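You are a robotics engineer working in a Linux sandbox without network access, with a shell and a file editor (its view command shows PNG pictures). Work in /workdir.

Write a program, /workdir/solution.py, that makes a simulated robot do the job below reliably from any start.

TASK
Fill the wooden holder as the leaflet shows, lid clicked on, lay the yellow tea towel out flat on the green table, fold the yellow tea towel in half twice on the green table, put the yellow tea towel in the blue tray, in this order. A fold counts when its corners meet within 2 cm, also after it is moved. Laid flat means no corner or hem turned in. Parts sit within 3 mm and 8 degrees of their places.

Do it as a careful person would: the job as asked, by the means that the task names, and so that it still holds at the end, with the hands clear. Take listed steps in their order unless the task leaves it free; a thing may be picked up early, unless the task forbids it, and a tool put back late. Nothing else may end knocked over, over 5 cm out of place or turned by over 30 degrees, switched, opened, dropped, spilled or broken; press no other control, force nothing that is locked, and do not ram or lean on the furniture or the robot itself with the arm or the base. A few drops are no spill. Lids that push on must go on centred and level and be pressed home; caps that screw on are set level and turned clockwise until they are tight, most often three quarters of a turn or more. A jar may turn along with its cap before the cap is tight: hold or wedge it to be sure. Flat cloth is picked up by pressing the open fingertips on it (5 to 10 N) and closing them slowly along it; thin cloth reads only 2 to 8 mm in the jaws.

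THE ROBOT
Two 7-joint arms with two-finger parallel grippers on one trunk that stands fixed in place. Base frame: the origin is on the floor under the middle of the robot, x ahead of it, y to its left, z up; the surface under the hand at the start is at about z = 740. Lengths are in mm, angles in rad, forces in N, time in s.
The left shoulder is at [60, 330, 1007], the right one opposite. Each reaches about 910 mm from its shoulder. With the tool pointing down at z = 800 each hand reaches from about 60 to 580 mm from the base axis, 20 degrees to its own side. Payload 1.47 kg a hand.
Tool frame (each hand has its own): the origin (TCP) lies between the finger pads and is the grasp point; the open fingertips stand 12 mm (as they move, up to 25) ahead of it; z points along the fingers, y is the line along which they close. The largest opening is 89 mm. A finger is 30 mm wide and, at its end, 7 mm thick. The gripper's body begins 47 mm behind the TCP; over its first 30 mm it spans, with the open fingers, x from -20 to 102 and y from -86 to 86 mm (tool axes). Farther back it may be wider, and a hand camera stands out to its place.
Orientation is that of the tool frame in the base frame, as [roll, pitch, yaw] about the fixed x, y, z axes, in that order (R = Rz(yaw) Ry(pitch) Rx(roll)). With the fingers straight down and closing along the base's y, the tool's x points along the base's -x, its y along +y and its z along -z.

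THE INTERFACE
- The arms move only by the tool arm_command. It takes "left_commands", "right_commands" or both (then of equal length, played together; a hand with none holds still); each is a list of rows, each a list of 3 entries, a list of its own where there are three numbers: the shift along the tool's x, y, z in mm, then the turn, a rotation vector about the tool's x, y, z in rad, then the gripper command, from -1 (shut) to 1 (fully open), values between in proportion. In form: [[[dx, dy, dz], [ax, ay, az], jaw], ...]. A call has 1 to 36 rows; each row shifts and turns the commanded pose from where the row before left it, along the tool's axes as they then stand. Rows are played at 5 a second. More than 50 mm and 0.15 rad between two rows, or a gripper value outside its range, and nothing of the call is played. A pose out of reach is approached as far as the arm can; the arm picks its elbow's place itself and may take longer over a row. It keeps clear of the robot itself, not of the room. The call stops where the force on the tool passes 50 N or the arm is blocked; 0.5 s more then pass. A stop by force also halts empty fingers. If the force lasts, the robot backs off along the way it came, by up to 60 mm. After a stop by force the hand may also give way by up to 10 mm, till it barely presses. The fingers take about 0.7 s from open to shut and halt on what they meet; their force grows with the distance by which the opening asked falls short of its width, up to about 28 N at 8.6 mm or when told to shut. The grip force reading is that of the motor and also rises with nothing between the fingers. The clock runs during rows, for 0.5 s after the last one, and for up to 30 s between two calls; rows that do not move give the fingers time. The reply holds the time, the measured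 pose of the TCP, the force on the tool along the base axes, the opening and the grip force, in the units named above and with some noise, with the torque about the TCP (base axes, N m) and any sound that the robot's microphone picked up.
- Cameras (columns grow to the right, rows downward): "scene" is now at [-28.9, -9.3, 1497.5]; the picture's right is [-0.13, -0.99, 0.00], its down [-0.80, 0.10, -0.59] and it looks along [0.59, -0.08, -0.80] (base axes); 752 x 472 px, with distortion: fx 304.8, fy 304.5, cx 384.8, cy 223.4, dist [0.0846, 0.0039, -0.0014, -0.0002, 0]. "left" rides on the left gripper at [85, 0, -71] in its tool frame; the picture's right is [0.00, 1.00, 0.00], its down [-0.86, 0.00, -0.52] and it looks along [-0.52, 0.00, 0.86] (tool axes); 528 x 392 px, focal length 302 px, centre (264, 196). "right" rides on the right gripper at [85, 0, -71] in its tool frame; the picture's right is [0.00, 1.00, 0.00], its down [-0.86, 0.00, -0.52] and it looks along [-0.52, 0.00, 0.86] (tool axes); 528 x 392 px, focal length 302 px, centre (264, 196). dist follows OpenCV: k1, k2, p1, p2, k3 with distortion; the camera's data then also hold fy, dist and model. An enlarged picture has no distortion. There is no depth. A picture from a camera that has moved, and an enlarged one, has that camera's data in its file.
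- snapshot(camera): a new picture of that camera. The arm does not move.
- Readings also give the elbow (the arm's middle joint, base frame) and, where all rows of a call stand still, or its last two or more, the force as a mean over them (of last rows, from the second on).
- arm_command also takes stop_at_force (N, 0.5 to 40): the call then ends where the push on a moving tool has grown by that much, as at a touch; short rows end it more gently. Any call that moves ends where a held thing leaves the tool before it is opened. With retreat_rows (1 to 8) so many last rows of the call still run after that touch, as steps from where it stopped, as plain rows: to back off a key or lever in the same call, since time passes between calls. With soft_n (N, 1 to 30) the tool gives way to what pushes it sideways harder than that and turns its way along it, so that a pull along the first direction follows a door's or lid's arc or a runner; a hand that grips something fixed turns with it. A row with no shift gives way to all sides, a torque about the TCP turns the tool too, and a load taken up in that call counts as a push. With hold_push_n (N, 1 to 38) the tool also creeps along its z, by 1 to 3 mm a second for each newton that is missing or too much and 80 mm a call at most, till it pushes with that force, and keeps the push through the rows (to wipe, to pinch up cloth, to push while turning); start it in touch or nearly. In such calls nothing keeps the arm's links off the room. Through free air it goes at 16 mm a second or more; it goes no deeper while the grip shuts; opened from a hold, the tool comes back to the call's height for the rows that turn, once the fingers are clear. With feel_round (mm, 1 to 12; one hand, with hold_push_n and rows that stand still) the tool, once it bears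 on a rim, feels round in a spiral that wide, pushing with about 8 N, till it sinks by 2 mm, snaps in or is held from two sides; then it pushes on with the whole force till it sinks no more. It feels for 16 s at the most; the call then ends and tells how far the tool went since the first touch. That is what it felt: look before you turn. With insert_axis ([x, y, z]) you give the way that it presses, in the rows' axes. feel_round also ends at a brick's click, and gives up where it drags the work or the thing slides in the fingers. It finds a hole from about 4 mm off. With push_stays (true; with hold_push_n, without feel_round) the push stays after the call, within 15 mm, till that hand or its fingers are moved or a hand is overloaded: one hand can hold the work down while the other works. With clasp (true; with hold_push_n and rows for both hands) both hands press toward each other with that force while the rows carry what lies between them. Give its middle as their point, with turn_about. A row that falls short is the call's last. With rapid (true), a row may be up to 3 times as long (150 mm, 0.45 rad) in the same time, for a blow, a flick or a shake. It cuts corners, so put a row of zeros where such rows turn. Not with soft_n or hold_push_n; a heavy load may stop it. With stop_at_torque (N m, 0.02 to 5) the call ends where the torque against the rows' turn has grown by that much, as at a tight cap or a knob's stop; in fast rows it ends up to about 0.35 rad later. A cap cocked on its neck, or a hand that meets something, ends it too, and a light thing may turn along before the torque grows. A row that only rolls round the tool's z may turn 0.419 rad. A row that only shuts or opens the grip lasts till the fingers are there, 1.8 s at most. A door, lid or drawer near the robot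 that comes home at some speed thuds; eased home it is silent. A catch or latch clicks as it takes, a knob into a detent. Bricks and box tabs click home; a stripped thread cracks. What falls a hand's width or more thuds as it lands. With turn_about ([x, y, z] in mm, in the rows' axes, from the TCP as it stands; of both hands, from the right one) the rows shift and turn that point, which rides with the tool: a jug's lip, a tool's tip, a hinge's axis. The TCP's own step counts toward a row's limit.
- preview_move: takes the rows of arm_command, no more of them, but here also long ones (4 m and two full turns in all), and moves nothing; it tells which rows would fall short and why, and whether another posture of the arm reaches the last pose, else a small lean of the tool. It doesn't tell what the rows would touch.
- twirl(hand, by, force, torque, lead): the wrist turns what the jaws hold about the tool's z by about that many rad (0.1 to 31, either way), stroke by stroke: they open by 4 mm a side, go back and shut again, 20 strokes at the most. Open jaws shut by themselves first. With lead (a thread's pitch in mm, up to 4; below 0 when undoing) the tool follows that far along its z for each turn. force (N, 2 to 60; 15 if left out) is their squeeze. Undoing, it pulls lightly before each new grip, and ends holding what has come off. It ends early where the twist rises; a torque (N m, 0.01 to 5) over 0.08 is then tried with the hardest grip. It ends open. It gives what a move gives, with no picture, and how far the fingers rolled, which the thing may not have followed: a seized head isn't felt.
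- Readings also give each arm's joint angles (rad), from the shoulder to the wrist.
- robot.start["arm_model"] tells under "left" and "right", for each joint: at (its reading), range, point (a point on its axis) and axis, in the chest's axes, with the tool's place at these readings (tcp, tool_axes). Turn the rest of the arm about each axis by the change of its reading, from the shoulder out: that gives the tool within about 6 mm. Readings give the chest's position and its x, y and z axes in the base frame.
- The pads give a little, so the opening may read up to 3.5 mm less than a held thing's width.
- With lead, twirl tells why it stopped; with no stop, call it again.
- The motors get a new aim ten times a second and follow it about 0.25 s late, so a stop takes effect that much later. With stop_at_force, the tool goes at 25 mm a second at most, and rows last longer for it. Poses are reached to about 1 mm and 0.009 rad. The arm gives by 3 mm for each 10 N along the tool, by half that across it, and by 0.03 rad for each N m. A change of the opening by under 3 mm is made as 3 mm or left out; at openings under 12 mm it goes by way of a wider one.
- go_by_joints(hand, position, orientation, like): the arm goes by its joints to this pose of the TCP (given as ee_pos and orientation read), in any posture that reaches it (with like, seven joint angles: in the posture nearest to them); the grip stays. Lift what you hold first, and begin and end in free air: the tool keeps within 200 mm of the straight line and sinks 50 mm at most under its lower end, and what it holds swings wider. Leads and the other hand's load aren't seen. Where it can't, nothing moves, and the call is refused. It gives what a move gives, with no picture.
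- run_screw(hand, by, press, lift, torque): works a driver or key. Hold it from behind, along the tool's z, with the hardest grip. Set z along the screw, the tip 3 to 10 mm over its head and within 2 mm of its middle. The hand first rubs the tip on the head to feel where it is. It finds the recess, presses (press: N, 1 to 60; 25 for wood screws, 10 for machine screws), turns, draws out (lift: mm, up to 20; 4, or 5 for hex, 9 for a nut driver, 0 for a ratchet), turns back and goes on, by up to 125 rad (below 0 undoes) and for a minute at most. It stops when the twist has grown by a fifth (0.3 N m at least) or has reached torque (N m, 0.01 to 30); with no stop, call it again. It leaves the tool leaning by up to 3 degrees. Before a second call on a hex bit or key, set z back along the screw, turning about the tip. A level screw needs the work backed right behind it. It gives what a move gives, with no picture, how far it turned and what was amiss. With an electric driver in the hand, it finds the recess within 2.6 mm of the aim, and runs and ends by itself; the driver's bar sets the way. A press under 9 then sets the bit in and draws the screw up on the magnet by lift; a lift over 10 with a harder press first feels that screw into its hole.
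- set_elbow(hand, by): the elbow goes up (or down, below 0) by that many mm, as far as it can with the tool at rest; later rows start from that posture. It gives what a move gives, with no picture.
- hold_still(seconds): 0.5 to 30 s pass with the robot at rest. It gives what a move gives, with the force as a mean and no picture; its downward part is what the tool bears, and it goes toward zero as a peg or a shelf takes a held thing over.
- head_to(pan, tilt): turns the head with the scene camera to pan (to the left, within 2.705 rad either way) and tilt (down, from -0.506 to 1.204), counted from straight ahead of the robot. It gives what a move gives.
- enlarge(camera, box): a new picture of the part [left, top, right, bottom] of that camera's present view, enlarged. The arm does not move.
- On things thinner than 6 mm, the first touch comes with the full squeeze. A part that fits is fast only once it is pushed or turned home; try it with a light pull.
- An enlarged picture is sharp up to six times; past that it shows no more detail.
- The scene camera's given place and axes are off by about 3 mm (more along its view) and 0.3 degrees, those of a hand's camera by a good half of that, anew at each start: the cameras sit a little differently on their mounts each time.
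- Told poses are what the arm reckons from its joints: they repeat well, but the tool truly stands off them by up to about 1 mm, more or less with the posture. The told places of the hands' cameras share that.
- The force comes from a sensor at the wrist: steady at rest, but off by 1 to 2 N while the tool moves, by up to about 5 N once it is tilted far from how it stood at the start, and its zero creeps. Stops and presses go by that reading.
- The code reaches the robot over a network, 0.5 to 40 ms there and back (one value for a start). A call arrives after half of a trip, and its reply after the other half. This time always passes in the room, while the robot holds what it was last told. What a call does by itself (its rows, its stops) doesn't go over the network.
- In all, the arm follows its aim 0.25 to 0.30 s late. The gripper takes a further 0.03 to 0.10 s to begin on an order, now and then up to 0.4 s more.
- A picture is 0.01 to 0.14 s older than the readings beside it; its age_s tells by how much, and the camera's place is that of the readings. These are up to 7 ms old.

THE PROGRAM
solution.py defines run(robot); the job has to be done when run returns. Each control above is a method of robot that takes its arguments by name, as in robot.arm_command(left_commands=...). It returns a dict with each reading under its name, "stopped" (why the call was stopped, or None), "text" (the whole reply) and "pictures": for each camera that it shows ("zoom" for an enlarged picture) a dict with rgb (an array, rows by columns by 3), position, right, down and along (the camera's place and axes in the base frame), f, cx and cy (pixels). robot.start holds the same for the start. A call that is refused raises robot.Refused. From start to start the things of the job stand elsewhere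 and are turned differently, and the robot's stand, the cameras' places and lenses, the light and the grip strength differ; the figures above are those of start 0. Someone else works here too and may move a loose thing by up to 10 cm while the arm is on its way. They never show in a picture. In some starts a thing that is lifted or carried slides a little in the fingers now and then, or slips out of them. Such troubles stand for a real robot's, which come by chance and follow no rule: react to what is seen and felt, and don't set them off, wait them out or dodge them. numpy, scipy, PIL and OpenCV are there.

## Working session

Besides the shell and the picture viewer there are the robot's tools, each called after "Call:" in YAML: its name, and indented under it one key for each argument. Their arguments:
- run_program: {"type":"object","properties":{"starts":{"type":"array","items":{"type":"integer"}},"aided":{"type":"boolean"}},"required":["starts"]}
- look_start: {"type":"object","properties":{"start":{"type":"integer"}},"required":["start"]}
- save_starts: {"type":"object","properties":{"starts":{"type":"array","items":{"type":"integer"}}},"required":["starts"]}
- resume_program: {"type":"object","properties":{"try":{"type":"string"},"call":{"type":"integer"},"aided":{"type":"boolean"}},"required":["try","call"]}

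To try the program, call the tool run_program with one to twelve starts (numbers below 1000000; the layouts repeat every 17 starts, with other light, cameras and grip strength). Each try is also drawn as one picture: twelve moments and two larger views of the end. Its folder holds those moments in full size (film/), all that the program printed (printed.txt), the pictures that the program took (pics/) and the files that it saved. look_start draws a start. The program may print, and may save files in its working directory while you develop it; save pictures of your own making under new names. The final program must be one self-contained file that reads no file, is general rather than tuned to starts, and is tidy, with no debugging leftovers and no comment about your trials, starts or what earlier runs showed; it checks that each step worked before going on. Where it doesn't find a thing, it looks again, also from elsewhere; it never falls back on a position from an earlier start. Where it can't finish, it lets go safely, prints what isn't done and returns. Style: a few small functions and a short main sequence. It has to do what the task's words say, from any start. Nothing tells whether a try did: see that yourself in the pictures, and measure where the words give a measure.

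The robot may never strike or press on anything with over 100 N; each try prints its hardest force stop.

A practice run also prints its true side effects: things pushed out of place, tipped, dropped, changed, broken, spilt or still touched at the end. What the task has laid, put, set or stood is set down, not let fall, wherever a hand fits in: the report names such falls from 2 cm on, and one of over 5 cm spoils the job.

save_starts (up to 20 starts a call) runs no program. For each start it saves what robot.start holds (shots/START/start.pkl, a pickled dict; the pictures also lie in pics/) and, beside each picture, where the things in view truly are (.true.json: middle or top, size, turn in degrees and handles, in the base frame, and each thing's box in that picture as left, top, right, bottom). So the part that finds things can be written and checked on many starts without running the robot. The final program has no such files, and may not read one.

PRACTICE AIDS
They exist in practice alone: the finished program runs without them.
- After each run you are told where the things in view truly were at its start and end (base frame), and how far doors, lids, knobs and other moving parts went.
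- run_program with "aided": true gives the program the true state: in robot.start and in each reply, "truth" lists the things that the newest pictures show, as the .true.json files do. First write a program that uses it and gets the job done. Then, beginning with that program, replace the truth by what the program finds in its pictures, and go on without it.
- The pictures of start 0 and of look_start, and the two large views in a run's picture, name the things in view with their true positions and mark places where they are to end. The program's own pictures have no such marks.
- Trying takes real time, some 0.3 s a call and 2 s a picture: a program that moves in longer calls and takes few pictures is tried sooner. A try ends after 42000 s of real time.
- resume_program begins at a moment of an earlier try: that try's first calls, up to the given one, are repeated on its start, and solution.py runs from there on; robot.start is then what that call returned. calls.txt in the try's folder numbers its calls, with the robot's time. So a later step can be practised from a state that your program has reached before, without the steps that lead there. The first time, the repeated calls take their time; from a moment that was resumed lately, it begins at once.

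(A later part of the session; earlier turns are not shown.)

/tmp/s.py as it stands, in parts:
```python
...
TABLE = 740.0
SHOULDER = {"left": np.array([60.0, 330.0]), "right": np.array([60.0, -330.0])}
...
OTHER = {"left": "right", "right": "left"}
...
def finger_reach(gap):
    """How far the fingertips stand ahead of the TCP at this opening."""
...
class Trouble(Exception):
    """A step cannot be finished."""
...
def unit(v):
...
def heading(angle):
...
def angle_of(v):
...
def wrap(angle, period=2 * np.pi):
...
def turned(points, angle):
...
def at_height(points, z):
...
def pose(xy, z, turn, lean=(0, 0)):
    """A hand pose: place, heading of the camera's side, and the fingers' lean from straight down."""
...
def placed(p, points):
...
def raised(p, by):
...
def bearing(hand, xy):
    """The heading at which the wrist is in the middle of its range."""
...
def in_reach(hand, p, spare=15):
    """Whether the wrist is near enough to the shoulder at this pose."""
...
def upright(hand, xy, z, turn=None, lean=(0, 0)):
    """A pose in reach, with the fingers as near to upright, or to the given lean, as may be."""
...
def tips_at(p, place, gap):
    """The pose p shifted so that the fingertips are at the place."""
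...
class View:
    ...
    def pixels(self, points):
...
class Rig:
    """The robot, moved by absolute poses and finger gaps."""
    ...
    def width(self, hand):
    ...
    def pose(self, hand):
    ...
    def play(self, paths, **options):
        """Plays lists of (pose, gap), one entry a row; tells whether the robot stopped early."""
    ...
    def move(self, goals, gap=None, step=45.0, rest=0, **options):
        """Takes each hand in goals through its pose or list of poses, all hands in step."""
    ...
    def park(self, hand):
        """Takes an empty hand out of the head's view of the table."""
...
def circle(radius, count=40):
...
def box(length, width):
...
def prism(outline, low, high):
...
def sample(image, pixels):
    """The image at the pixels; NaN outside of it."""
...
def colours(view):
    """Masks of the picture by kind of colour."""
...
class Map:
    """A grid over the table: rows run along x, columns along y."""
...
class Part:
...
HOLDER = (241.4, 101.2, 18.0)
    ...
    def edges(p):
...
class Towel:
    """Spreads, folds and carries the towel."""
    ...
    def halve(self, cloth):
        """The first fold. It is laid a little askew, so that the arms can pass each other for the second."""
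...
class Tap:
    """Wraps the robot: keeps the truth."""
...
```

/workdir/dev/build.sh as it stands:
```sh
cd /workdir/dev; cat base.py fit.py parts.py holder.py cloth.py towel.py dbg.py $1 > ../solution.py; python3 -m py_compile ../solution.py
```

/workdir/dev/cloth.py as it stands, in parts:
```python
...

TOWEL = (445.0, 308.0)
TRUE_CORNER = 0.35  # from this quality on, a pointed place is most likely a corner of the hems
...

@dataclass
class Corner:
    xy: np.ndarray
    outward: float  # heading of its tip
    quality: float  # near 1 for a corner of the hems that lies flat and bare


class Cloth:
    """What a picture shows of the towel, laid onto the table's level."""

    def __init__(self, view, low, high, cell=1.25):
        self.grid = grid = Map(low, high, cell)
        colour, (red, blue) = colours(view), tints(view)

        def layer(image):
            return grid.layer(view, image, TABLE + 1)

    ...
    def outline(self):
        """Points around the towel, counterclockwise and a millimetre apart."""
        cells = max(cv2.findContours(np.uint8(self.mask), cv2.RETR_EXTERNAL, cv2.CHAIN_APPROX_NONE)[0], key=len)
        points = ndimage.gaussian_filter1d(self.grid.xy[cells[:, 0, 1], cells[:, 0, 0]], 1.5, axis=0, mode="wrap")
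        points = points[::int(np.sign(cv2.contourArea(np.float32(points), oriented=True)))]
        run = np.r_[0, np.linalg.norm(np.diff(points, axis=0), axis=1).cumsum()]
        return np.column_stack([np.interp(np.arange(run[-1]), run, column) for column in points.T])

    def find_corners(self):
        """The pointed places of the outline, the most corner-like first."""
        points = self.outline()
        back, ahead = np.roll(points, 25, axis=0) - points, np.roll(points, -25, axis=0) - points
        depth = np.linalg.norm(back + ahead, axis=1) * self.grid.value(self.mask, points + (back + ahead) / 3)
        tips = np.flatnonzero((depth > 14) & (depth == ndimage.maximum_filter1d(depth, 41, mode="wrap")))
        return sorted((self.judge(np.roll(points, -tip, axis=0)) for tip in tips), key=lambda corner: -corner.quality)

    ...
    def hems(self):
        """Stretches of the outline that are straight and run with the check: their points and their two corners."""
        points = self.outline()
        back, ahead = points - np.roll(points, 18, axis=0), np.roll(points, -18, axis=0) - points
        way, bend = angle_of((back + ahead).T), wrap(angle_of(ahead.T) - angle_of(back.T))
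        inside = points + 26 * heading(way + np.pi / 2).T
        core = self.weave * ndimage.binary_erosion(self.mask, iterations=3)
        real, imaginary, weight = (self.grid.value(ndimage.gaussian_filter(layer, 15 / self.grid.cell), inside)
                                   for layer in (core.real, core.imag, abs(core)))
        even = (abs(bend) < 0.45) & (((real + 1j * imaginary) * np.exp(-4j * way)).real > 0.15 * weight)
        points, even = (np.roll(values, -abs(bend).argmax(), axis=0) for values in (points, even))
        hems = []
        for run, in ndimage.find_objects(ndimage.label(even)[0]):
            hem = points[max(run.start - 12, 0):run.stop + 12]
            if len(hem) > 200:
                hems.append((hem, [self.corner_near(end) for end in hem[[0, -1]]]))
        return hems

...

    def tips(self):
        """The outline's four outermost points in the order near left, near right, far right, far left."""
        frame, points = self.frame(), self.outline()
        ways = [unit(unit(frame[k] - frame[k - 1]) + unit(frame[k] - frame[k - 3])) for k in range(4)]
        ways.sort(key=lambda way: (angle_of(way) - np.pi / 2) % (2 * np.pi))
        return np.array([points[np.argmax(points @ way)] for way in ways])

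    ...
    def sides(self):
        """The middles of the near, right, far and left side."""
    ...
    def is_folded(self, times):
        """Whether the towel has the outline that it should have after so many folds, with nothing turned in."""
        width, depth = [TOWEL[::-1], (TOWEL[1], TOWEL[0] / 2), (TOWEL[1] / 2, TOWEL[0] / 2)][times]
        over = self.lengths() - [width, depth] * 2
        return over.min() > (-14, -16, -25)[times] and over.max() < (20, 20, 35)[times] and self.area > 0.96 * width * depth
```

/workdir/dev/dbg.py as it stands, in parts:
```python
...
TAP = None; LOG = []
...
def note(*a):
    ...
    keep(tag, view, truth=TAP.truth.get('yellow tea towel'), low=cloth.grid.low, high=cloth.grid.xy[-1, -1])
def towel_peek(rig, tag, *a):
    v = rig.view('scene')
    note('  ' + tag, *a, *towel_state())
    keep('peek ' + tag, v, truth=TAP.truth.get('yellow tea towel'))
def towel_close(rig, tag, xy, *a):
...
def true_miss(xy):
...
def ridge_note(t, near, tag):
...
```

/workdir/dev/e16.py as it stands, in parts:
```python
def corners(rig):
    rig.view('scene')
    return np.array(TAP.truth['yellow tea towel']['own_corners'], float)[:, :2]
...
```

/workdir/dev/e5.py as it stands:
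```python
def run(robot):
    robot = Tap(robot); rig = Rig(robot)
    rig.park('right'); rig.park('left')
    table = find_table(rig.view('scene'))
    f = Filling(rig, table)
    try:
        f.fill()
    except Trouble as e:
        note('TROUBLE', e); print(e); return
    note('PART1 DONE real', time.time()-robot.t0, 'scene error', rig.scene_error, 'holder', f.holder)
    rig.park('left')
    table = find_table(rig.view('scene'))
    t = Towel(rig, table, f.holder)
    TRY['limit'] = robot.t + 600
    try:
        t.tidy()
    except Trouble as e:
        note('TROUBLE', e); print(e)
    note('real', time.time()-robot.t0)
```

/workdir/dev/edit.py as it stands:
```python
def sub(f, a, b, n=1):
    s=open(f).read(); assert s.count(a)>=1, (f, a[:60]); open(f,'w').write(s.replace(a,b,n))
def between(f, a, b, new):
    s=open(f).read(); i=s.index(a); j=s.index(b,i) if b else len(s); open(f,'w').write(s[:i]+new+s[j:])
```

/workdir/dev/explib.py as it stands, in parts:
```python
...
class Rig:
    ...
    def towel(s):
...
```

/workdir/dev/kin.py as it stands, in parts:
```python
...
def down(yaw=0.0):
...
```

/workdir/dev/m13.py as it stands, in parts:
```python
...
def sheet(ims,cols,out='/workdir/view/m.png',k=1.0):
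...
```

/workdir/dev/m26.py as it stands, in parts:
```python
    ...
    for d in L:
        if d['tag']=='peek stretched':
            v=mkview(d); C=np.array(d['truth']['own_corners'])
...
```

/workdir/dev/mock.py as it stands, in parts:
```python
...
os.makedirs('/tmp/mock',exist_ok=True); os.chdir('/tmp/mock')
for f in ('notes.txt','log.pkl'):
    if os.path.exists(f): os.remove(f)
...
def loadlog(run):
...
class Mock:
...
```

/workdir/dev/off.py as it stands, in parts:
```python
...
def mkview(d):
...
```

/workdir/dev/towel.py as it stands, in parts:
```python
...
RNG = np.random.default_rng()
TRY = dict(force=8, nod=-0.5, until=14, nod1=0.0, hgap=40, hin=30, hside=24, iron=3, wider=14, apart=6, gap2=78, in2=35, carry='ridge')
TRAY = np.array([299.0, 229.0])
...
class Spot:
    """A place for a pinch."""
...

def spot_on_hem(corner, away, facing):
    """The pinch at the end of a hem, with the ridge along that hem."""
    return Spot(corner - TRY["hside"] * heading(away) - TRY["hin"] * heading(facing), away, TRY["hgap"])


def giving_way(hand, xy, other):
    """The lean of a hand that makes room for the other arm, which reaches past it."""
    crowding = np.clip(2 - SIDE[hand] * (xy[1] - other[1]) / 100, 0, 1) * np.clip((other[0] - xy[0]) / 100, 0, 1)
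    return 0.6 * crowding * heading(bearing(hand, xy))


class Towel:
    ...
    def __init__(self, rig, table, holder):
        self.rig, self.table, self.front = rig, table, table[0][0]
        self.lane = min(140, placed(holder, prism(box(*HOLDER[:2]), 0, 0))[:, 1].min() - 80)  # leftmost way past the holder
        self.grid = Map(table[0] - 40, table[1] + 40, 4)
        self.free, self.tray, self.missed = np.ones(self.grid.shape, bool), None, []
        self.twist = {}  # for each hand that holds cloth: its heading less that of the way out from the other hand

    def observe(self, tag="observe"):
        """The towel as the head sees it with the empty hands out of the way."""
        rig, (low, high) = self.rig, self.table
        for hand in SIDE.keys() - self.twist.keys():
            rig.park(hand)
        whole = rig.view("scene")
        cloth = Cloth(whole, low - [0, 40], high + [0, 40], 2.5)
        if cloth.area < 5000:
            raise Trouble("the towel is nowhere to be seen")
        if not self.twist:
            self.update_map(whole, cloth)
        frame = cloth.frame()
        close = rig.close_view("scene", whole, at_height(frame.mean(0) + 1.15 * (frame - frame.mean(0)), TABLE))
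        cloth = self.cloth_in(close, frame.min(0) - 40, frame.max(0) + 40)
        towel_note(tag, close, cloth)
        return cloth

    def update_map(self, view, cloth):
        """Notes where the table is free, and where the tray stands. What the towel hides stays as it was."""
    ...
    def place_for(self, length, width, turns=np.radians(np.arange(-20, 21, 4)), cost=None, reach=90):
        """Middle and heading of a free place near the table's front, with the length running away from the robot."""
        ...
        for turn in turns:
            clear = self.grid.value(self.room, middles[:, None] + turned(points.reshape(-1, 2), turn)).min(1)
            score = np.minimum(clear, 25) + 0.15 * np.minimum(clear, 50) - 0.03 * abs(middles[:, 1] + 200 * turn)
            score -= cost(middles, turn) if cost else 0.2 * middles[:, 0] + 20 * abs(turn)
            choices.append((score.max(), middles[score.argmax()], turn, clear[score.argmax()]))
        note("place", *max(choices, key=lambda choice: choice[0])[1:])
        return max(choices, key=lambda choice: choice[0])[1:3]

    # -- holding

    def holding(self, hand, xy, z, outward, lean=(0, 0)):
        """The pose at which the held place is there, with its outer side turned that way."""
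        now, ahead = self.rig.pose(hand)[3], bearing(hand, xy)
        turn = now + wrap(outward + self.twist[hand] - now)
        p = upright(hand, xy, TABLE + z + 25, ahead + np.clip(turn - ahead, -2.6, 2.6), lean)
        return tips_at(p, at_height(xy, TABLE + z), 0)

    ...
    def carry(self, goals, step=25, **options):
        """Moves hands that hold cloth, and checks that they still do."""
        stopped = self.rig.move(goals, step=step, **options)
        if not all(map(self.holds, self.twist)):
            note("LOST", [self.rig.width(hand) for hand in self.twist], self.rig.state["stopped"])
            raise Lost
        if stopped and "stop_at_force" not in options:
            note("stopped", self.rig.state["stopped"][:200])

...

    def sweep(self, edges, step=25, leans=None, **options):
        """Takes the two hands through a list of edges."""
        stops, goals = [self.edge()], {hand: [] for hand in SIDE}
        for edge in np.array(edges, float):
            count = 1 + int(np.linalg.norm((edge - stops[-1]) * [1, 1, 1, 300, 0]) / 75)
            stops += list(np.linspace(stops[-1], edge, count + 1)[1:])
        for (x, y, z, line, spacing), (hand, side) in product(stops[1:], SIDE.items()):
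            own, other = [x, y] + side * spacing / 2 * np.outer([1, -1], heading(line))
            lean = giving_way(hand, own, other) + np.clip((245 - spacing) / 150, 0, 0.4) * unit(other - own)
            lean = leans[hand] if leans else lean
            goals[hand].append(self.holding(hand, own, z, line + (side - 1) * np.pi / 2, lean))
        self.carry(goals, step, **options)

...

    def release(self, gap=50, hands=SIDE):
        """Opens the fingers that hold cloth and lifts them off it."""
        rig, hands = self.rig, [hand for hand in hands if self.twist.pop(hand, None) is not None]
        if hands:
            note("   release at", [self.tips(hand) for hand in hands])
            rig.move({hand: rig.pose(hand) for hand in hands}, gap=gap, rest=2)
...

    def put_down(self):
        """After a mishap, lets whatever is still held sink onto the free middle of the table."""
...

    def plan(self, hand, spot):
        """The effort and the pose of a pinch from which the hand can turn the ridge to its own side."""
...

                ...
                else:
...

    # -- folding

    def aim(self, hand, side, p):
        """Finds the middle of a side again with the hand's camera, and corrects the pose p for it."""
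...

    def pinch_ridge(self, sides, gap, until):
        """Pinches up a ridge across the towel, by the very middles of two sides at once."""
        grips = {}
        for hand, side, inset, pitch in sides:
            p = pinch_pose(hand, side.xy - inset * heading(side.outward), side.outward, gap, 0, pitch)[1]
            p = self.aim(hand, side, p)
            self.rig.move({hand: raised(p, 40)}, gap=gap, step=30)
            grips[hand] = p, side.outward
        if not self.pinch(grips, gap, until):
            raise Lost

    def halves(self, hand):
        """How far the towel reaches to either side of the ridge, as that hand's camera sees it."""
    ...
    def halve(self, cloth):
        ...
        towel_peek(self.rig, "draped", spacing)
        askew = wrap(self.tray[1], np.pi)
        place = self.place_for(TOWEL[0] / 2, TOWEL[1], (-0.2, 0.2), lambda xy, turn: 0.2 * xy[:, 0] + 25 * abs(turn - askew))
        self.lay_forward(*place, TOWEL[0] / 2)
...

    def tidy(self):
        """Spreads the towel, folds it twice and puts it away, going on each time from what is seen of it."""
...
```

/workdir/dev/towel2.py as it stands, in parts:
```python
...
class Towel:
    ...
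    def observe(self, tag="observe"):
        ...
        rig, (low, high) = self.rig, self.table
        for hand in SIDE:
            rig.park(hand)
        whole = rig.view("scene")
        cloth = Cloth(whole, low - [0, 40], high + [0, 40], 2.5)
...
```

```bash
cd /workdir/dev; python3 - <<'EOF'
from edit import *
# ---- cloth.py
sub('cloth.py','TOWEL = (445.0, 308.0)','TOWEL = (450.0, 315.0)')
sub('cloth.py','''class Cloth:
    """What a picture''','''@dataclass
class Hem:
    points: np.ndarray  # a millimetre apart, with the cloth on their left
    cornered: list  # whether the first point is a true corner, and whether the last is


def evenly(points):
    """Points a millimetre apart along a line."""
    run = np.r_[0, np.linalg.norm(np.diff(points, axis=0), axis=1).cumsum()]
    return np.column_stack([np.interp(np.arange(run[-1]), run, column) for column in points.T])


class Cloth:
    """What a picture''')
between('cloth.py','        points = points[::int(np.sign(cv2.contourArea','    def find_corners','''        return evenly(points[::int(np.sign(cv2.contourArea(np.float32(points), oriented=True)))])

''')
sub('cloth.py','run with the check: their points and their two corners."""','run with the check."""')
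between('cloth.py','            hem = points[max(run.start - 12','    def tips(self)','''            if run.stop - run.start > 150:
                ends = [self.corner_near(end) for end in points[run][[0, -1]]]
                line = np.vstack([ends[0].xy, points[run][::8], ends[1].xy])
                hems.append(Hem(evenly(line), [end.quality > TRUE_CORNER for end in ends]))
        return hems

    def corner_near(self, xy):
        return next((corner for corner in self.corners if np.linalg.norm(corner.xy - xy) < 30), Corner(xy, 0.0, 0.0))

''')
between('cloth.py','        return over.min() > (-14',None,'''        if times == 0 and min(self.corner_near(tip).quality for tip in self.tips()) < 0.15:
            return False
        return over.min() > (-16, -20, -28)[times] and over.max() < (16, 16, 32)[times] and self.area > 0.94 * width * depth
''')
# ---- towel.py
between('towel.py','TRY = dict(','@dataclass\nclass Spot','''TRY = dict(force=8, until=14, gap2=78, in2=35, nod=0.4, lift=52)
TRAY = np.array([299.0, 229.0])
HIGH = 470  # held at this height, the towel hangs free


def pinch_pose(hand, xy, turns, gap, least_pitch=0.0, later=0.0):
    """The effort and the hand's pose with the fingertips down at xy, at the easiest of these headings.

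    The wrist must have room to turn on by `later`.
    """
    ahead, choices = bearing(hand, xy), []
    for turn, penalty in turns:
        twist = wrap(turn - ahead)
        way, most = heading(turn) * np.sign(np.cos(twist)), max(abs(twist), abs(twist + later))
        for pitch in np.arange(least_pitch, 0.66 * (most < 2.55), 0.05):
            place = at_height(xy + 12 * np.sin(pitch) * way, TABLE + 15 * np.sin(pitch))
            p = tips_at(pose(xy, 0, ahead + twist, pitch * way), place, gap)
            if in_reach(hand, raised(p, 50)):
                choices.append((pitch * (4 if np.cos(twist) > 0 else 8) + penalty + 0.3 * most, p))
                break
    return min(choices, key=lambda choice: choice[0], default=(np.inf, None))


def along(line, leeway=0):
    """The hand's headings for a ridge along the line, or askew by so many steps, each with its penalty."""
    return [(line + flip + skew, abs(skew)) for flip in (0, np.pi) for skew in np.arange(-leeway, leeway + 1) * np.pi / 12]


''')
between('towel.py','def spot_on_hem','def giving_way','''def spot_on_hem(hem, end, distance):
    """The pinch with the ridge along a hem, so far from its first (0) or last (1) point and facing that end."""
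    k = len(hem.points) - 1 - distance if end else distance
    way = angle_of(np.diff(hem.points[max(k - 22, 0):k + 23][[0, -1]], axis=0)[0])
    return Spot(hem.points[k] + 30 * heading(way + np.pi / 2), way + np.pi * (not end), 40)


@dataclass
class Hold:
    """A way to take the towel."""
    worth: float
    spots: dict
    poses: dict = None  # for a hem: the hands' poses, to pinch it at once
    cornered: tuple = ()  # the hands that hold a true corner
    same_face: bool = False  # whether the hem is laid down with the same face up, and so not turned over


def passing_room(near, spots):
    """How far to its own side the nearer hand stays from the other arm."""
    root = SHOULDER[OTHER[near]]
    return SIDE[near] * turned(spots[near].xy - root, -angle_of(spots[OTHER[near]].xy - root))[1]


''')
sub('towel.py','''        self.lane = min(140, placed(holder, prism(box(*HOLDER[:2]), 0, 0))[:, 1].min() - 80)  # leftmost way past the holder
''','''        self.lane = placed(holder, prism(box(*HOLDER[:2]), 0, 0))[:, 1].min() - 70  # the left hand's way past the holder
''')
sub('towel.py','''        for hand in SIDE.keys() - self.twist.keys():
            rig.park(hand)
        whole''','''        for hand in SIDE:
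            rig.park(hand)
        whole''')
sub('towel.py','''        if not self.twist:
            self.update_map(whole, cloth)
''','''        self.update_map(whole, cloth)
''')
sub('towel.py','note("stopped", self.rig.state["stopped"][:200])','note("stopped", str(self.rig.state["stopped"])[:200])')
between('towel.py','    def sweep(self','    def release(self','''    def sweep(self, edges, step=25, tilts=None, nod=0.0, **options):
        """Takes the two hands through a list of edges. The fingers tilt toward each other, and nod toward the robot."""
        stops, goals = [self.edge()], {hand: [] for hand in SIDE}
        for edge in np.array(edges, float):
            count = 1 + int(np.linalg.norm((edge - stops[-1]) * [1, 1, 1, 300, 0]) / 75)
            stops += list(np.linspace(stops[-1], edge, count + 1)[1:])
        for (k, (x, y, z, line, spacing)), (hand, side) in product(enumerate(stops[1:], 1), SIDE.items()):
            own, other = [x, y] + side * spacing / 2 * np.outer([1, -1], heading(line))
            if tilts:
                lean = tilts[hand] * unit(other - own) + nod * k / (len(stops) - 1) * heading(line + np.pi / 2)
            else:
                lean = giving_way(hand, own, other) + np.clip((245 - spacing) / 150, 0, 0.4) * unit(other - own)
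            goals[hand].append(self.holding(hand, own, z, line + (side - 1) * np.pi / 2, lean))
        self.carry(goals, step, **options)

    def touch(self, poses, gap):
        """Sets the fingertips on the cloth."""
        rig = self.rig
        for hand, p in poses.items():
            rig.move({hand: raised(p, 30)}, gap=gap, step=25, rest=1)
            if np.linalg.norm(rig.pose(hand)[:2] - p[:2]) > 10:
                note("NOT REACHED", hand, rig.pose(hand) - p, rig.state["text"][-200:])
                raise Lost
            rig.move({hand: raised(p, -8)}, step=5, stop_at_force=4)
        if any(rig.pose(hand)[2] > p[2] + 18 for hand, p in poses.items()):
            note("NOT DOWN", [rig.pose(hand)[2] - p[2] for hand, p in poses.items()])
            raise Lost

    def rub(self, hands, start, end, force, drift=(0, 0)):
        """Takes pressing fingertips from one gap to another; the hands go `drift` far as a finger opens by 1."""
        rig = self.rig
        steps = [(np.r_[np.multiply(drift, (gap - start) / 2), finger_reach(gap) - finger_reach(start), 0, 0, 0], gap)
                 for gap in [*np.linspace(start, end, 10), end]]
        rig.play({hand: [(rig.pose(hand) + shift, gap) for shift, gap in steps] for hand in hands}, hold_push_n=force)

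    def gather(self, outwards, gap, until=0, drift=(0, 0)):
        """Closes fingertips that touch the cloth along it. From the gap `until` on they shut clear of the table."""
        rig = self.rig
        self.rub(outwards, gap, until, TRY["force"], drift)
        if until:
            rig.move({hand: raised(rig.pose(hand), 6) for hand in outwards})
            rig.move({hand: rig.pose(hand) for hand in outwards}, gap=0, rest=1)
        w = [rig.width(hand) for hand in outwards]
        rig.move({hand: raised(rig.pose(hand), 16) for hand in outwards}, step=8)
        held = all(self.holds(hand) and rig.width(hand) < 25 for hand in outwards)
        note("PINCHED", "+".join(outwards), gap, until, TRY["force"], "ok" if held else "EMPTY", w, [rig.width(hand) for hand in outwards], *[rig.pose(hand)[3:] for hand in outwards])
        self.twist.update({hand: rig.pose(hand)[3] - outward for hand, outward in outwards.items()})
        if not held:
            self.release(gap, outwards)
            raise Lost

''')
between('towel.py','    def plan(self, hand, spot)','    # -- folding','''    def hindrance(self, spot, p):
        """What speaks against a pinch: things or the table's edge by the fingers, and misses at that place."""
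        fingers = spot.xy + np.outer([-1, 0, 1], (spot.gap / 2 + 4) * heading(p[3] + np.pi / 2))
        cramped = self.grid.value(self.clear, fingers).min() < 13 or fingers[:, 0].min() < self.front + 6
        return 60 * cramped + 15 * sum(np.linalg.norm(spot.xy - xy) < 30 for xy in self.missed)

    def plan(self, hand, spot):
        """The effort and the pose of a pinch from which the hand can turn the ridge to its own side."""
        true = spot.quality > TRUE_CORNER
        effort, p = pinch_pose(hand, spot.xy, along(spot.outward, 1 if true else 3), spot.gap,
                               later=true * wrap(SIDE[hand] * np.pi / 2 - spot.outward))
        return (effort, p) if p is None else (effort + self.hindrance(spot, p), p)

    def loose_holds(self, cloth, chance):
        """Ways to take any places of the outline: far apart, and best of all a true corner for the left hand."""
        depth = ndimage.distance_transform_edt(cloth.mask) * cloth.grid.cell
        spots = [spot for spot in map(spot_inside, cloth.places()) if cloth.grid.value(depth, spot.xy[None])[0] > 12]
        worth = {(hand, k): 0.7 * np.tanh(3 * spot.quality) - 0.15 * self.plan(hand, spot)[0] + chance * RNG.random()
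                 for hand in SIDE for k, spot in enumerate(spots)}
        for (hand, k), value in worth.items():
            yield Hold(value - 2.5, {hand: spots[k]})
        for (i, a), (j, b) in permutations(enumerate(spots), 2):
            line, apart = angle_of(a.xy - b.xy), np.linalg.norm(a.xy - b.xy)
            if apart > 185 and np.sin(line) > -0.2:
                value = 1.5 * (a.quality > TRUE_CORNER) + 0.003 * min(apart, 330) + 0.3 * np.sin(line)
                yield Hold(value + worth["left", i] + worth["right", j] - 1, {"left": a, "right": b})

    def hem_poses(self, spots):
        """The effort and the poses for two pinches on a hem, with the hands' cameras on the same side."""
        near, far = sorted(spots, key=lambda hand: spots[hand].xy[0])
        room = passing_room(near, spots) if spots[far].xy[0] - spots[near].xy[0] > 100 else np.inf
        later, choices = wrap(np.pi / 2 - angle_of(spots["left"].xy - spots["right"].xy)), [(np.inf, None)]
        for flip in (0, np.pi) if room > 110 else ():
            plans = {hand: pinch_pose(hand, spot.xy, [(spot.outward + flip + np.pi * (hand == "left"), flip / 8)],
                                      spot.gap, 0.4 * (hand == near and room < 230), later) for hand, spot in spots.items()}
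            if all(p is not None for _, p in plans.values()):
                effort = sum(effort + self.hindrance(spots[hand], p) for hand, (effort, p) in plans.items())
                choices.append((effort, {hand: plans[hand][1] for hand in (near, far)}))
        return min(choices, key=lambda choice: choice[0])

    def hem_holds(self, hem, chance):
        """Ways to take a hem: best of all by true corners, the left one first, and without turning it over."""
        length, luck = len(hem.points), chance * RNG.random()
        for same_face, span in product((True, False), (300, 260, 225, 190)):
            ends = {"left": int(same_face), "right": int(not same_face)}
            first = "right" if hem.cornered[ends["right"]] > hem.cornered[ends["left"]] else "left"
            second, span = OTHER[first], min(span, length - (24 if hem.cornered[ends[OTHER[first]]] else 8))
            spots = {first: spot_on_hem(hem, ends[first], 24), second: spot_on_hem(hem, ends[second], length - span)}
            effort, poses = self.hem_poses(spots)
            if span > 172 and poses:
                cornered = [hand for hand in SIDE if hem.cornered[ends[hand]] and (hand == first or length - span < 30)]
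                faces_away = same_face and hem.points[-1, 1] - hem.points[0, 1] > 0.75 * length  # as it was let go
                worth = ("left" in cornered) * (3 + 2.5 * same_face) + 1.5 * ("right" in cornered) - 3.5 * faces_away
                yield Hold(worth + span / 130 - 0.15 * effort + luck, spots, poses, cornered, same_face)

    def choose_hold(self, cloth, chance):
        holds = [*self.loose_holds(cloth, chance), *(hold for hem in cloth.hems() for hold in self.hem_holds(hem, 3 * chance))]
        hold = max(holds, key=lambda hold: hold.worth, default=None)
        if hold is None or hold.worth == -np.inf:
            raise Trouble("the towel is out of reach")
        hold_note(hold)
        return hold

    def pinch_hem(self, hold):
        for hand, p in hold.poses.items():
            self.rig.move({hand: [upright(hand, p, TABLE + 140, p[3], p[4:]), raised(p, 40)]}, gap=hold.spots[hand].gap)
        self.missed += [spot.xy for spot in hold.spots.values()]
        self.touch(hold.poses, hold.spots["left"].gap)
        self.gather({hand: spot.outward for hand, spot in hold.spots.items()}, hold.spots["left"].gap)

    def pinch_spots(self, spots):
        """Pinches up places of the towel, the nearer one first."""
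        for hand in sorted(spots, key=lambda hand: spots[hand].xy[0]):
            spot = spots[hand]
            p, outward = self.plan(hand, spot)[1], spot.outward
            self.rig.move({hand: upright(hand, p, TABLE + 140, p[3])}, gap=spot.gap)
            self.missed.append(spot.xy)
            self.touch({hand: p}, spot.gap)
            self.gather({hand: outward}, spot.gap)
            self.missed.pop()
            if spot.quality < TRUE_CORNER:
                self.twist[hand], outward = -1.3 * SIDE[hand], SIDE[hand] * np.pi / 2
            if len(self.twist) < len(spots):
                lean = giving_way(hand, spot.xy, spots[OTHER[hand]].xy) - [0, 0.2 * SIDE[hand]]
                self.carry({hand: self.holding(hand, spot.xy, 22, outward, lean)})

    def hang(self, stretch):
        """Lifts the towel, and pulls it taut between the hands if need be; tells how far it hangs down."""
        x, y, _, line, spacing = self.edge()
        spacing, high = max(spacing - 8, 180 * stretch), [self.front + 130, min(self.lane - 140, -40), HIGH, np.pi / 2]
        self.sweep([[x, y, 200, line, spacing], [*high, spacing]], 30, rest=3)
        if stretch:
            self.sweep([[*high, 540]], 5, stop_at_force=2.5)
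            self.sweep([[*high, self.edge()[4] - 6]])
        view, drops = self.rig.view("scene"), np.arange(100, HIGH, 5)
        points = np.stack(np.broadcast_arrays(high[0], high[1] + np.arange(-150, 151, 10), TABLE + HIGH - drops[:, None]), -1)
        seen = (sample(colours(view)["yellow"], view.pixels(points)) > 0.5).sum(1) > 1
        towel_peek(self.rig, "stretched", self.edge()[4], drops[seen].max(initial=100), view=view)
        return drops[seen].max(initial=100)

    def lay_forward(self, middle, turn, length, tilts=None, nod=0.0):
        """Draws what hangs from the hands over the table's front edge, so that it comes to lie behind them."""
        line, spacing, ahead = turn + np.pi / 2, self.edge()[4], heading(turn)
        start, end = middle - (middle[0] - self.front + 70) / ahead[0] * ahead, middle + (length / 2 - 28) * ahead
        tips = end + turned(box(110, spacing + 50), turn)
        low = 16 if self.grid.value(self.room, tips).min() > 0 else 42
        self.sweep([[*start, min(length + 30, HIGH), line, spacing], [*start, length / 2, line, spacing]], 30, tilts, rest=2)
        self.sweep([[*(end - 60 * ahead), low + 30, line, spacing], [*end, low, line, spacing]], 20, tilts, nod)

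    def smooth(self, places, turn):
        """Strokes the cloth back from where it was let go, so that the hem unrolls, and forward again."""
        rig, ahead = self.rig, heading(turn)
        poses = {hand: pinch_pose(hand, xy - 60 * ahead, [(bearing(hand, xy), 0)], 20)[1] for hand, xy in places.items()}
        poses = {hand: p for hand, p in poses.items() if p is not None and self.grid.value(self.room, p[None, :2])[0] > 22}
        note("SMOOTH", list(poses))
        if poses:
            rig.move({hand: raised(p, 50) for hand, p in poses.items()}, gap=20)
            self.touch(poses, 20)
            rig.move({hand: [rig.pose(hand) + np.r_[way * ahead, 0, 0, 0, 0] for way in (-60, 5)] for hand in poses},
                     step=12, hold_push_n=4)
            rig.move({hand: raised(rig.pose(hand), 40) for hand in poses})

    def open_out(self, hold):
        """Lifts the towel and lays it out: in its place if held by a short hem, else handy for the next hold."""
        self.pinch_hem(hold) if hold.poses else self.pinch_spots(hold.spots)
        self.missed.clear()
        if len(self.twist) == 1:
            hand, = self.twist
            self.carry({hand: self.holding(hand, self.tips(hand)[:2], 200, SIDE[hand] * np.pi / 2)})
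            return self.put_down()
        drop = self.hang(stretch=not hold.poses)
        spacing, last = self.edge()[4], hold.same_face and len(hold.cornered) == 2 and drop > 350
        if hold.poses and "left" in hold.cornered:
            length, lane, turn = (TOWEL[0], 85, -0.12) if drop > 350 else (TOWEL[1], 5, -0.25)
        else:
            length, lane, turn = min(drop + 70, TOWEL[0]), 140, 0
        left = np.array([self.front + 300, min(lane, self.lane)])
        middle = left + turned([length / 2 - 262, -spacing / 2], turn)
        if last:
            middle, turn = self.place_for(*TOWEL, reach=min(90, 880 - TOWEL[0] - self.front))
        self.lay_forward(middle, turn, length)
        places = {hand: self.tips(hand)[:2] for hand in hold.cornered if hold.same_face}
        self.release(50)
        if last:
            towel_close(self.rig, "released", middle + 130 * heading(turn))
        self.smooth(places, turn)

    def spread(self):
        """Works from any place to a corner and along the hems to a short one, and by that lays the towel out flat."""
        for attempt in range(30):
            cloth = self.observe()
            if cloth.is_folded(0):
                return cloth
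            if TAP.t > TRY.get("limit", 1e9):
                break
            try:
                self.open_out(self.choose_hold(cloth, min(0.04 * attempt, 0.6)))
            except Lost:
                self.put_down()
        raise Trouble("the towel does not lie flat")

''')
between('towel.py','    def pinch_ridge(self','    def halves(self','''    def pinch_ridge(self, sides, gap, until):
        """Pinches up a ridge across the towel, by the very middles of two sides at once."""
        poses = {}
        for hand, side, inset, pitch in sides:
            p = pinch_pose(hand, side.xy - inset * heading(side.outward), along(side.outward), gap, pitch)[1]
            poses[hand] = self.aim(hand, side, p)
            self.rig.move({hand: raised(poses[hand], 40)}, gap=gap, step=30)
        self.touch(poses, gap)
        self.gather({hand: side.outward for hand, side, _, _ in sides}, gap, until)

''')
between('towel.py','        askew = wrap(self.tray[1], np.pi)\n        place =','    def tidy(self)','''        place = self.place_for(TOWEL[0] / 2, TOWEL[1], (-0.2, 0.2))
        self.lay_forward(*place, TOWEL[0] / 2)
        self.release(30)

    def quarter(self, cloth):
        """The second fold, across the first."""
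        hems, _, crease, _ = cloth.sides()
        near = "left" if hems.xy[1] > crease.xy[1] else "right"
        self.pinch_ridge([(near, hems, TRY["in2"], 0.25), (OTHER[near], crease, 26, 0)], TRY["gap2"], TRY["until"])
        (x, y, _, line, spacing), tilts = self.edge(), {near: 0.25, OTHER[near]: 0.0}
        self.sweep([[x, y, 34, line, spacing]], 8, tilts)
        ridge_note(self, near, near)
        self.sweep([[x, y, 175, line, spacing]], 15, tilts)
        self.sweep([[x - 50, y, 190, np.pi / 2, spacing]], 20, tilts, rest=2)
        towel_peek(self.rig, "draped", spacing)
        aside = self.tray[0][1] + 300
        middle, turn = self.place_for(TOWEL[1] / 2 + 40, TOWEL[0] / 2, [0], lambda xy, _: 0.2 * xy[:, 0] + 0.06 * abs(xy[:, 1] - aside))
        self.lay_forward(middle, turn, TOWEL[1] / 2, tilts, TRY["nod"])
        towel_peek(self.rig, "folded", spacing, self.rig.width("left"), self.rig.width("right"))
        self.release(30)

    # -- putting it away

    def put_away(self, cloth):
        """Slides the folded towel up to the tray, gathers all its layers and draws it in, with the crease ahead."""
        rig, hand, gap, crease, (tray, turn) = self.rig, "right", 78, cloth.sides()[2], self.tray
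        note("tray", tray, turn, TAP.truth.get("tray"))
        outward = wrap(turn, np.pi) - np.pi / 2
        way, swing = heading(outward), wrap(outward - crease.outward)
        p = pinch_pose(hand, crease.xy - 54 * heading(crease.outward), [(crease.outward + np.pi / 2, 0)], gap)[1]
        self.touch({hand: self.aim(hand, crease, p)}, gap)
        p = rig.pose(hand)
        rig.move({hand: [pose(tray - short * way, p[2], p[3] + swing) for short in (255, 190)]}, step=12, hold_push_n=4)
        towel_close(self.rig, "turned", tray - 190 * way)
        self.gather({hand: outward}, gap, TRY["until"], way)
        towel_close(self.rig, "gathered", tray - 190 * way)
        self.carry({hand: [self.holding(hand, tray - short * way, z, outward)
                           for short, z in [(190, TRY["lift"]), (52, TRY["lift"]), (5, 20)]]}, 12)
        towel_close(self.rig, "in the tray", tray)
        rig.move({hand: raised(rig.pose(hand), -26)}, step=4, stop_at_force=2)
        self.rub([hand], rig.width(hand), gap, 3, way)
        self.release(gap)

''')
sub('dbg.py','''def towel_peek(rig, tag, *a):
    v = rig.view('scene')''','''def hold_note(h):
    note('HOLD', 'hem' if h.poses else 'loose', 'same' if h.same_face else 'flip', ''.join(k[0] for k in h.cornered) or '-', h.worth,
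         *[f"{k[0]}{s.quality:.1f} {s.xy.round().tolist()} {true_miss(s.xy)}" for k, s in h.spots.items()], *[p[3:] for p in (h.poses or {}).values()])
def towel_peek(rig, tag, *a, view=None):
    v = view or rig.view('scene')''')
between('dbg.py','def corners(rig)',None,'')
sub('e5.py',"robot.t + 600","robot.t + 800")
EOF
sh build.sh e5.py; grep -n "place_for" towel.py; sed -n '/def release/,/# -- spreading/p' towel.py
```

```text
128:    def place_for(self, length, width, turns=np.radians(np.arange(-20, 21, 4)), cost=None, reach=90):
236:            y, ways = self.place_for(*TOWEL)[0][1], {}
385:            middle, turn = self.place_for(*TOWEL, reach=min(90, 880 - TOWEL[0] - self.front))
451:        place = self.place_for(TOWEL[0] / 2, TOWEL[1], (-0.2, 0.2))
467:        middle, turn = self.place_for(TOWEL[1] / 2 + 40, TOWEL[0] / 2, [0], lambda xy, _: 0.2 * xy[:, 0] + 0.06 * abs(xy[:, 1] - aside))
    def release(self, gap=50, hands=SIDE):
        """Opens the fingers that hold cloth and lifts them off it."""
        rig, hands = self.rig, [hand for hand in hands if self.twist.pop(hand, None) is not None]
        if hands:
            note("   release at", [self.tips(hand) for hand in hands])
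            rig.move({hand: rig.pose(hand) for hand in hands}, gap=gap, rest=2)
            rig.move({hand: raised(rig.pose(hand), 60) for hand in hands}, step=30)

    def put_down(self):
        """After a mishap, lets whatever is still held sink onto the free middle of the table."""
        self.release(hands=[hand for hand in self.twist if not self.holds(hand)])
        if any(self.tips(hand)[2] > 60 or self.tips(hand)[0] < self.front for hand in self.twist):
            for hand in SIDE.keys() - self.twist.keys():
                self.rig.park(hand)
            y, ways = self.place_for(*TOWEL)[0][1], {}
            for hand in self.twist:
                own = y + 110 * SIDE[hand] * (len(self.twist) - 1)
                stops = [(self.tips(hand)[:2], 480), ((self.front + 300, own), 480), ((self.front + 150, own), 30)]
                ways[hand] = [self.holding(hand, xy, z, SIDE[hand] * np.pi / 2) for xy, z in stops]
            self.rig.move(ways, step=25)
        self.release()

    # -- spreadingTraceback (most recent call last):
  File "<stdin>", line 379, in <module>
  File "/workdir/dev/edit.py", line 4, in between
    s=open(f).read(); i=s.index(a); j=s.index(b,i) if b else len(s); open(f,'w').write(s[:i]+new+s[j:])
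                        ~~~~~~~^^^
ValueError: substring not found
```

```bash
cd /workdir/dev; python3 - <<'EOF'
from edit import *
sub('e5.py',"robot.t + 600","robot.t + 800")
sub('towel.py','self.place_for(*TOWEL, reach=min(90, 880 - TOWEL[0] - self.front))','self.place_for(*TOWEL)')
between('towel.py','    def place_for(self','    # -- holding','''    def place_for(self, length, width, turns=np.radians(np.arange(-20, 21, 4)), aside=None):
        """Middle and heading of a free place near the table's front, with the length running away from the robot."""
        middles = Map((self.front + length / 2, -250), (self.front + length / 2 + 90, 250), 5).xy.reshape(-1, 2)
        points = np.stack(np.meshgrid(np.linspace(-0.5, 0.5, 17) * length, np.linspace(-0.5, 0.5, 13) * width), -1)
        choices = []
        for turn in turns:
            clear = self.grid.value(self.room, middles[:, None] + turned(points.reshape(-1, 2), turn)).min(1)
            score = np.minimum(clear, 25) + 0.15 * np.minimum(clear, 50) - 0.2 * middles[:, 0] - 20 * abs(turn)
            score -= 0.03 * abs(middles[:, 1] + 200 * turn) if aside is None else 0.06 * abs(middles[:, 1] - aside)
            for hand, side in SIDE.items():
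                end = middles + turned([length / 2 - 28, side * (width / 2 - 24)], turn)
                score -= 0.5 * np.maximum(np.linalg.norm(end - SHOULDER[hand], axis=1) - 860, 0)
            choices.append((score.max(), middles[score.argmax()], turn, clear[score.argmax()]))
        note("place", *max(choices, key=lambda choice: choice[0])[1:])
        return max(choices, key=lambda choice: choice[0])[1:3]

''')
between('towel.py','        aside = self.tray[0][1] + 300','        self.lay_forward(middle, turn, TOWEL[1] / 2','''        middle, turn = self.place_for(TOWEL[1] / 2 + 40, TOWEL[0] / 2, [0], self.tray[0][1] + 300)
''')
EOF
grep -n "^def " dbg.py; sed -n '/def ridge_note/,/def corners/p' e16.py
```

```text
23:def note(*a):
26:def keep(tag, v, **kw):
29:def show(g, tag, h):
32:def towel_state():
37:def towel_note(tag, view, cloth):
40:def hold_note(h):
43:def towel_peek(rig, tag, *a, view=None):
47:def towel_close(rig, tag, xy, *a):
51:def true_miss(xy):
54:def ridge_note(t, near, tag):
```

```bash
cd /workdir/dev; sh build.sh e5.py; cat > /tmp/t2.py <<'EOF'
exec(open('/workdir/dev/mock.py').read())
L=loadlog('029_start36')
H=[d for d in L if d['tag']=='compare'][-1]['holder']
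def at(n): return [d for d in L if d['n']==n and 'rgb' in d][-1:]
m=Tap(Mock([d for d in L if d['tag']=='peek stretched'][:1])); rig=Rig(m)
table=(np.array([375.,-590]),np.array([1055.,590])); t=Towel(rig,table,H)
m._r.pics=[d for d in L if d['tag']=='peek folded'][-1:]; t.observe(); print('tray',t.tray)
for d in [d for d in L if d['tag']=='observe'][:6]:
    m._r.pics=[d]; c=Cloth(rig.view('scene'),*table); t0=time.time(); s=t.choose_hold(c,0); print(d['n'],time.time()-t0)
    m._r.pics=[e for e in L if e['tag']=='peek stretched'][-1:]
    t.open_out(s)
t.aim=lambda h,s,p:p
m._r.pics=at(446); t.halve(Cloth(rig.view('scene'),*table))
m._r.pics=at(471); c=Cloth(rig.view('scene'),*table); t.quarter(c)
m._r.pics=at(498); c=Cloth(rig.view('scene'),*table); c.sides=lambda:[None,None,Corner(np.array([590.,0]),0.05,1)]
t.put_away(c)
print('\n'.join(l[:190] for l in open('notes.txt').read().split('\n')[-75:]))
EOF
python3 /tmp/t2.py
```

```text
tray (array([ 589.54, -363.79]), np.float64(-0.41822453524968706))
221 0.1956005096435547
244 0.3617069721221924
264 0.3451199531555176
284 0.3704414367675781
308 0.4310798645019531
331 0.34398317337036133
[4 0s] OBSERVE area 41 [221. 177. 227. 157.] [0.23, 0.17, 0.02, 0.02, 0.02]
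[5 0s] HOLD loose flip - 0.44 l0.0 [525.0, 74.0]  r0.5 [578.0, -105.0] 
[10 0s] PINCHED left 56 0 8 ok [2.5] [2.5] [-0.82  0.   -0.  ]
[16 0s] PINCHED right 46 0 8 ok [2.5] [2.5] [-0.5  0.  -0. ]
[20 0s]   stretched 534.0 435
[22 0s]    release at [array([835.  , 115.75,  42.  ]), array([ 835.  , -418.25,   42.  ])]
[24 0s] SMOOTH []
[25 0s] HOLD loose flip - -1.89 l0.5 [538.0, -158.0] 
[30 0s] PINCHED left 46 0 8 ok [2.5] [2.5] [-0.  0. -0.]
[32 0s] place [605.  -5.] 0.0 -36.25
[34 0s]    release at [array([525.,  -5.,  30.])]
[37 0s] HOLD loose flip - -1.9 l0.5 [536.0, -157.0] 
[42 0s] PINCHED left 46 0 8 ok [2.5] [2.5] [ 0.02  0.   -0.  ]
[43 0s] place [605.  -5.] 0.0 -36.25
[45 0s]    release at [array([525.,  -5.,  30.])]
[48 0s] HOLD loose flip - -2.39 r0.1 [544.0, -158.0] 
[53 0s] PINCHED right 56 0 8 ok [2.5] [2.5] [ 0.21  0.   -0.  ]
[56 0s] place [605.  -5.] 0.0 -36.25
[58 0s]    release at [array([525.,  -5.,  30.])]
[61 0s] HOLD loose flip - -2.52 r0.0 [634.0, -48.0] 
[66 0s] PINCHED right 56 0 8 ok [2.5] [2.5] [ 0. -0. -0.]
[67 0s] place [605.  -5.] 0.0 -36.25
[68 0s]    release at [array([525.,  -5.,  30.])]
[71 0s] HOLD loose flip - -2.2 l0.2 [568.0, -50.0] 
[76 0s] PINCHED left 56 0 8 ok [2.5] [2.5] [-0.35  0.   -0.  ]
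[79 0s] place [605.  -5.] 0.0 -36.25
[80 0s]    release at [array([525.,  -5.,  30.])]
[91 0s] PINCHED left+right 36 0 8 ok [2.5, 2.5] [2.5, 2.5] [-1.58  0.   -0.  ] [ 1.56  0.   -0.  ]
[93 0s]   draped 255.1
[93 0s] place [507.5  10. ] 0.2 -9.05
[95 0s]    release at [array([564.97, 151.8 ,  16.  ]), array([615.66, -98.22,  16.  ])]
[108 0s] PINCHED right+left 78 14 8 ok [2.5, 2.5] [2.5, 2.5] [0.2  0.25 0.05] [ 0.2  0.  -0. ]
[111 0s] RIDGE right seen [163.5 163. ] [160.5 159.5] true None w 2.5 2.5
[114 0s]   draped 159.72
[114 0s] place [498.75 210.  ] 0 25.0
[117 0s]   folded 159.72 2.5 2.5
[117 0s]    release at [array([549.5 , 289.86,  16.  ]), array([549.5 , 130.14,  16.  ])]
[120 0s] tray [ 589.54 -363.79] -0.42 None
[124 0s]   turned
[129 0s] PINCHED right 78 14 8 ok [2.5] [2.5] [-0.42  0.    0.  ]
[130 0s]   gathered
[133 0s]   in the tray
[136 0s]    release at [array([ 576.23, -393.72,  -14.67])]
```

```bash
cd /workdir/dev; cat > m27.py <<'EOF'
from m13 import *
# usage: m27.py cols run[:lo:hi] : the holds that would be chosen
def hold_note(h): pass
def note(*a): pass
FRONT=dict(enumerate([375,325,375,275,425,425,275,325,275,425,425,425,325,275,375,425,375]))
ims=[]
for a in sys.argv[2:]:
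    run,*rng=a.split(':'); lo,hi=(int(rng[0]),int(rng[1])) if rng else (0,9999)
    L=loadlog(run); front=FRONT[int(run[9:])%17]; H=[d for d in L if d['tag']=='compare'][-1]['holder']
    t=Towel(None,(np.array([front,-590.]),np.array([front+680.,590])),H); t.clear=t.room=np.full(t.grid.shape,100.)
    for d in L:
        if d['tag']=='observe' and lo<=d['n']<=hi:
            v=mkview(d); c=Cloth(v,d['low'],d['high']); g=c.grid
            im=np.uint8(np.nan_to_num(sample(v.rgb,v.pixels(at_height(g.xy,741)))))[...,::-1].copy()
            def px(p): return tuple(int(x) for x in ((np.array(p[:2])-g.low)/g.cell)[::-1].round())
            for k,h in enumerate(c.hems()):
                cv2.polylines(im,[np.array([px(p) for p in h.points])],False,(255,0,255),2)
                for e,q in zip(h.points[[0,-1]],h.cornered):
                    if q: cv2.circle(im,px(e),10,(255,255,255),2)
            h=t.choose_hold(c,0)
            for k,s in h.spots.items(): cv2.arrowedLine(im,px(s.xy-15*heading(s.outward)),px(s.xy+15*heading(s.outward)),(0,0,255) if k=='right' else (255,0,0),5,tipLength=.4)
            im=im[::-1,::-1].copy(); cv2.putText(im,f"{run[9:]}:{d['n']} {'same' if h.same_face else 'flip' if h.poses else 'loose'} {''.join(k[0] for k in h.cornered)} {h.worth:.1f} {'FLAT' if c.is_folded(0) else ''}",(3,22),0,.8,(255,255,255),2); ims.append(im)
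sheet(ims,int(sys.argv[1]),k=0.42)
EOF
time python3 m27.py 8 033_start51 033_start53 033_start55 033_start56:0:365 033_start58 033_start60 033_start61
```

```text
Traceback (most recent call last):
  File "/workdir/dev/m27.py", line 20, in <module>
    h=t.choose_hold(c,0)
  File "towel.py", line 309, in choose_hold
    hold_note(hold)
    ^^^^^^^^^
NameError: name 'hold_note' is not defined

real	0m0.873s
user	0m0.937s
sys	0m0.098s
```

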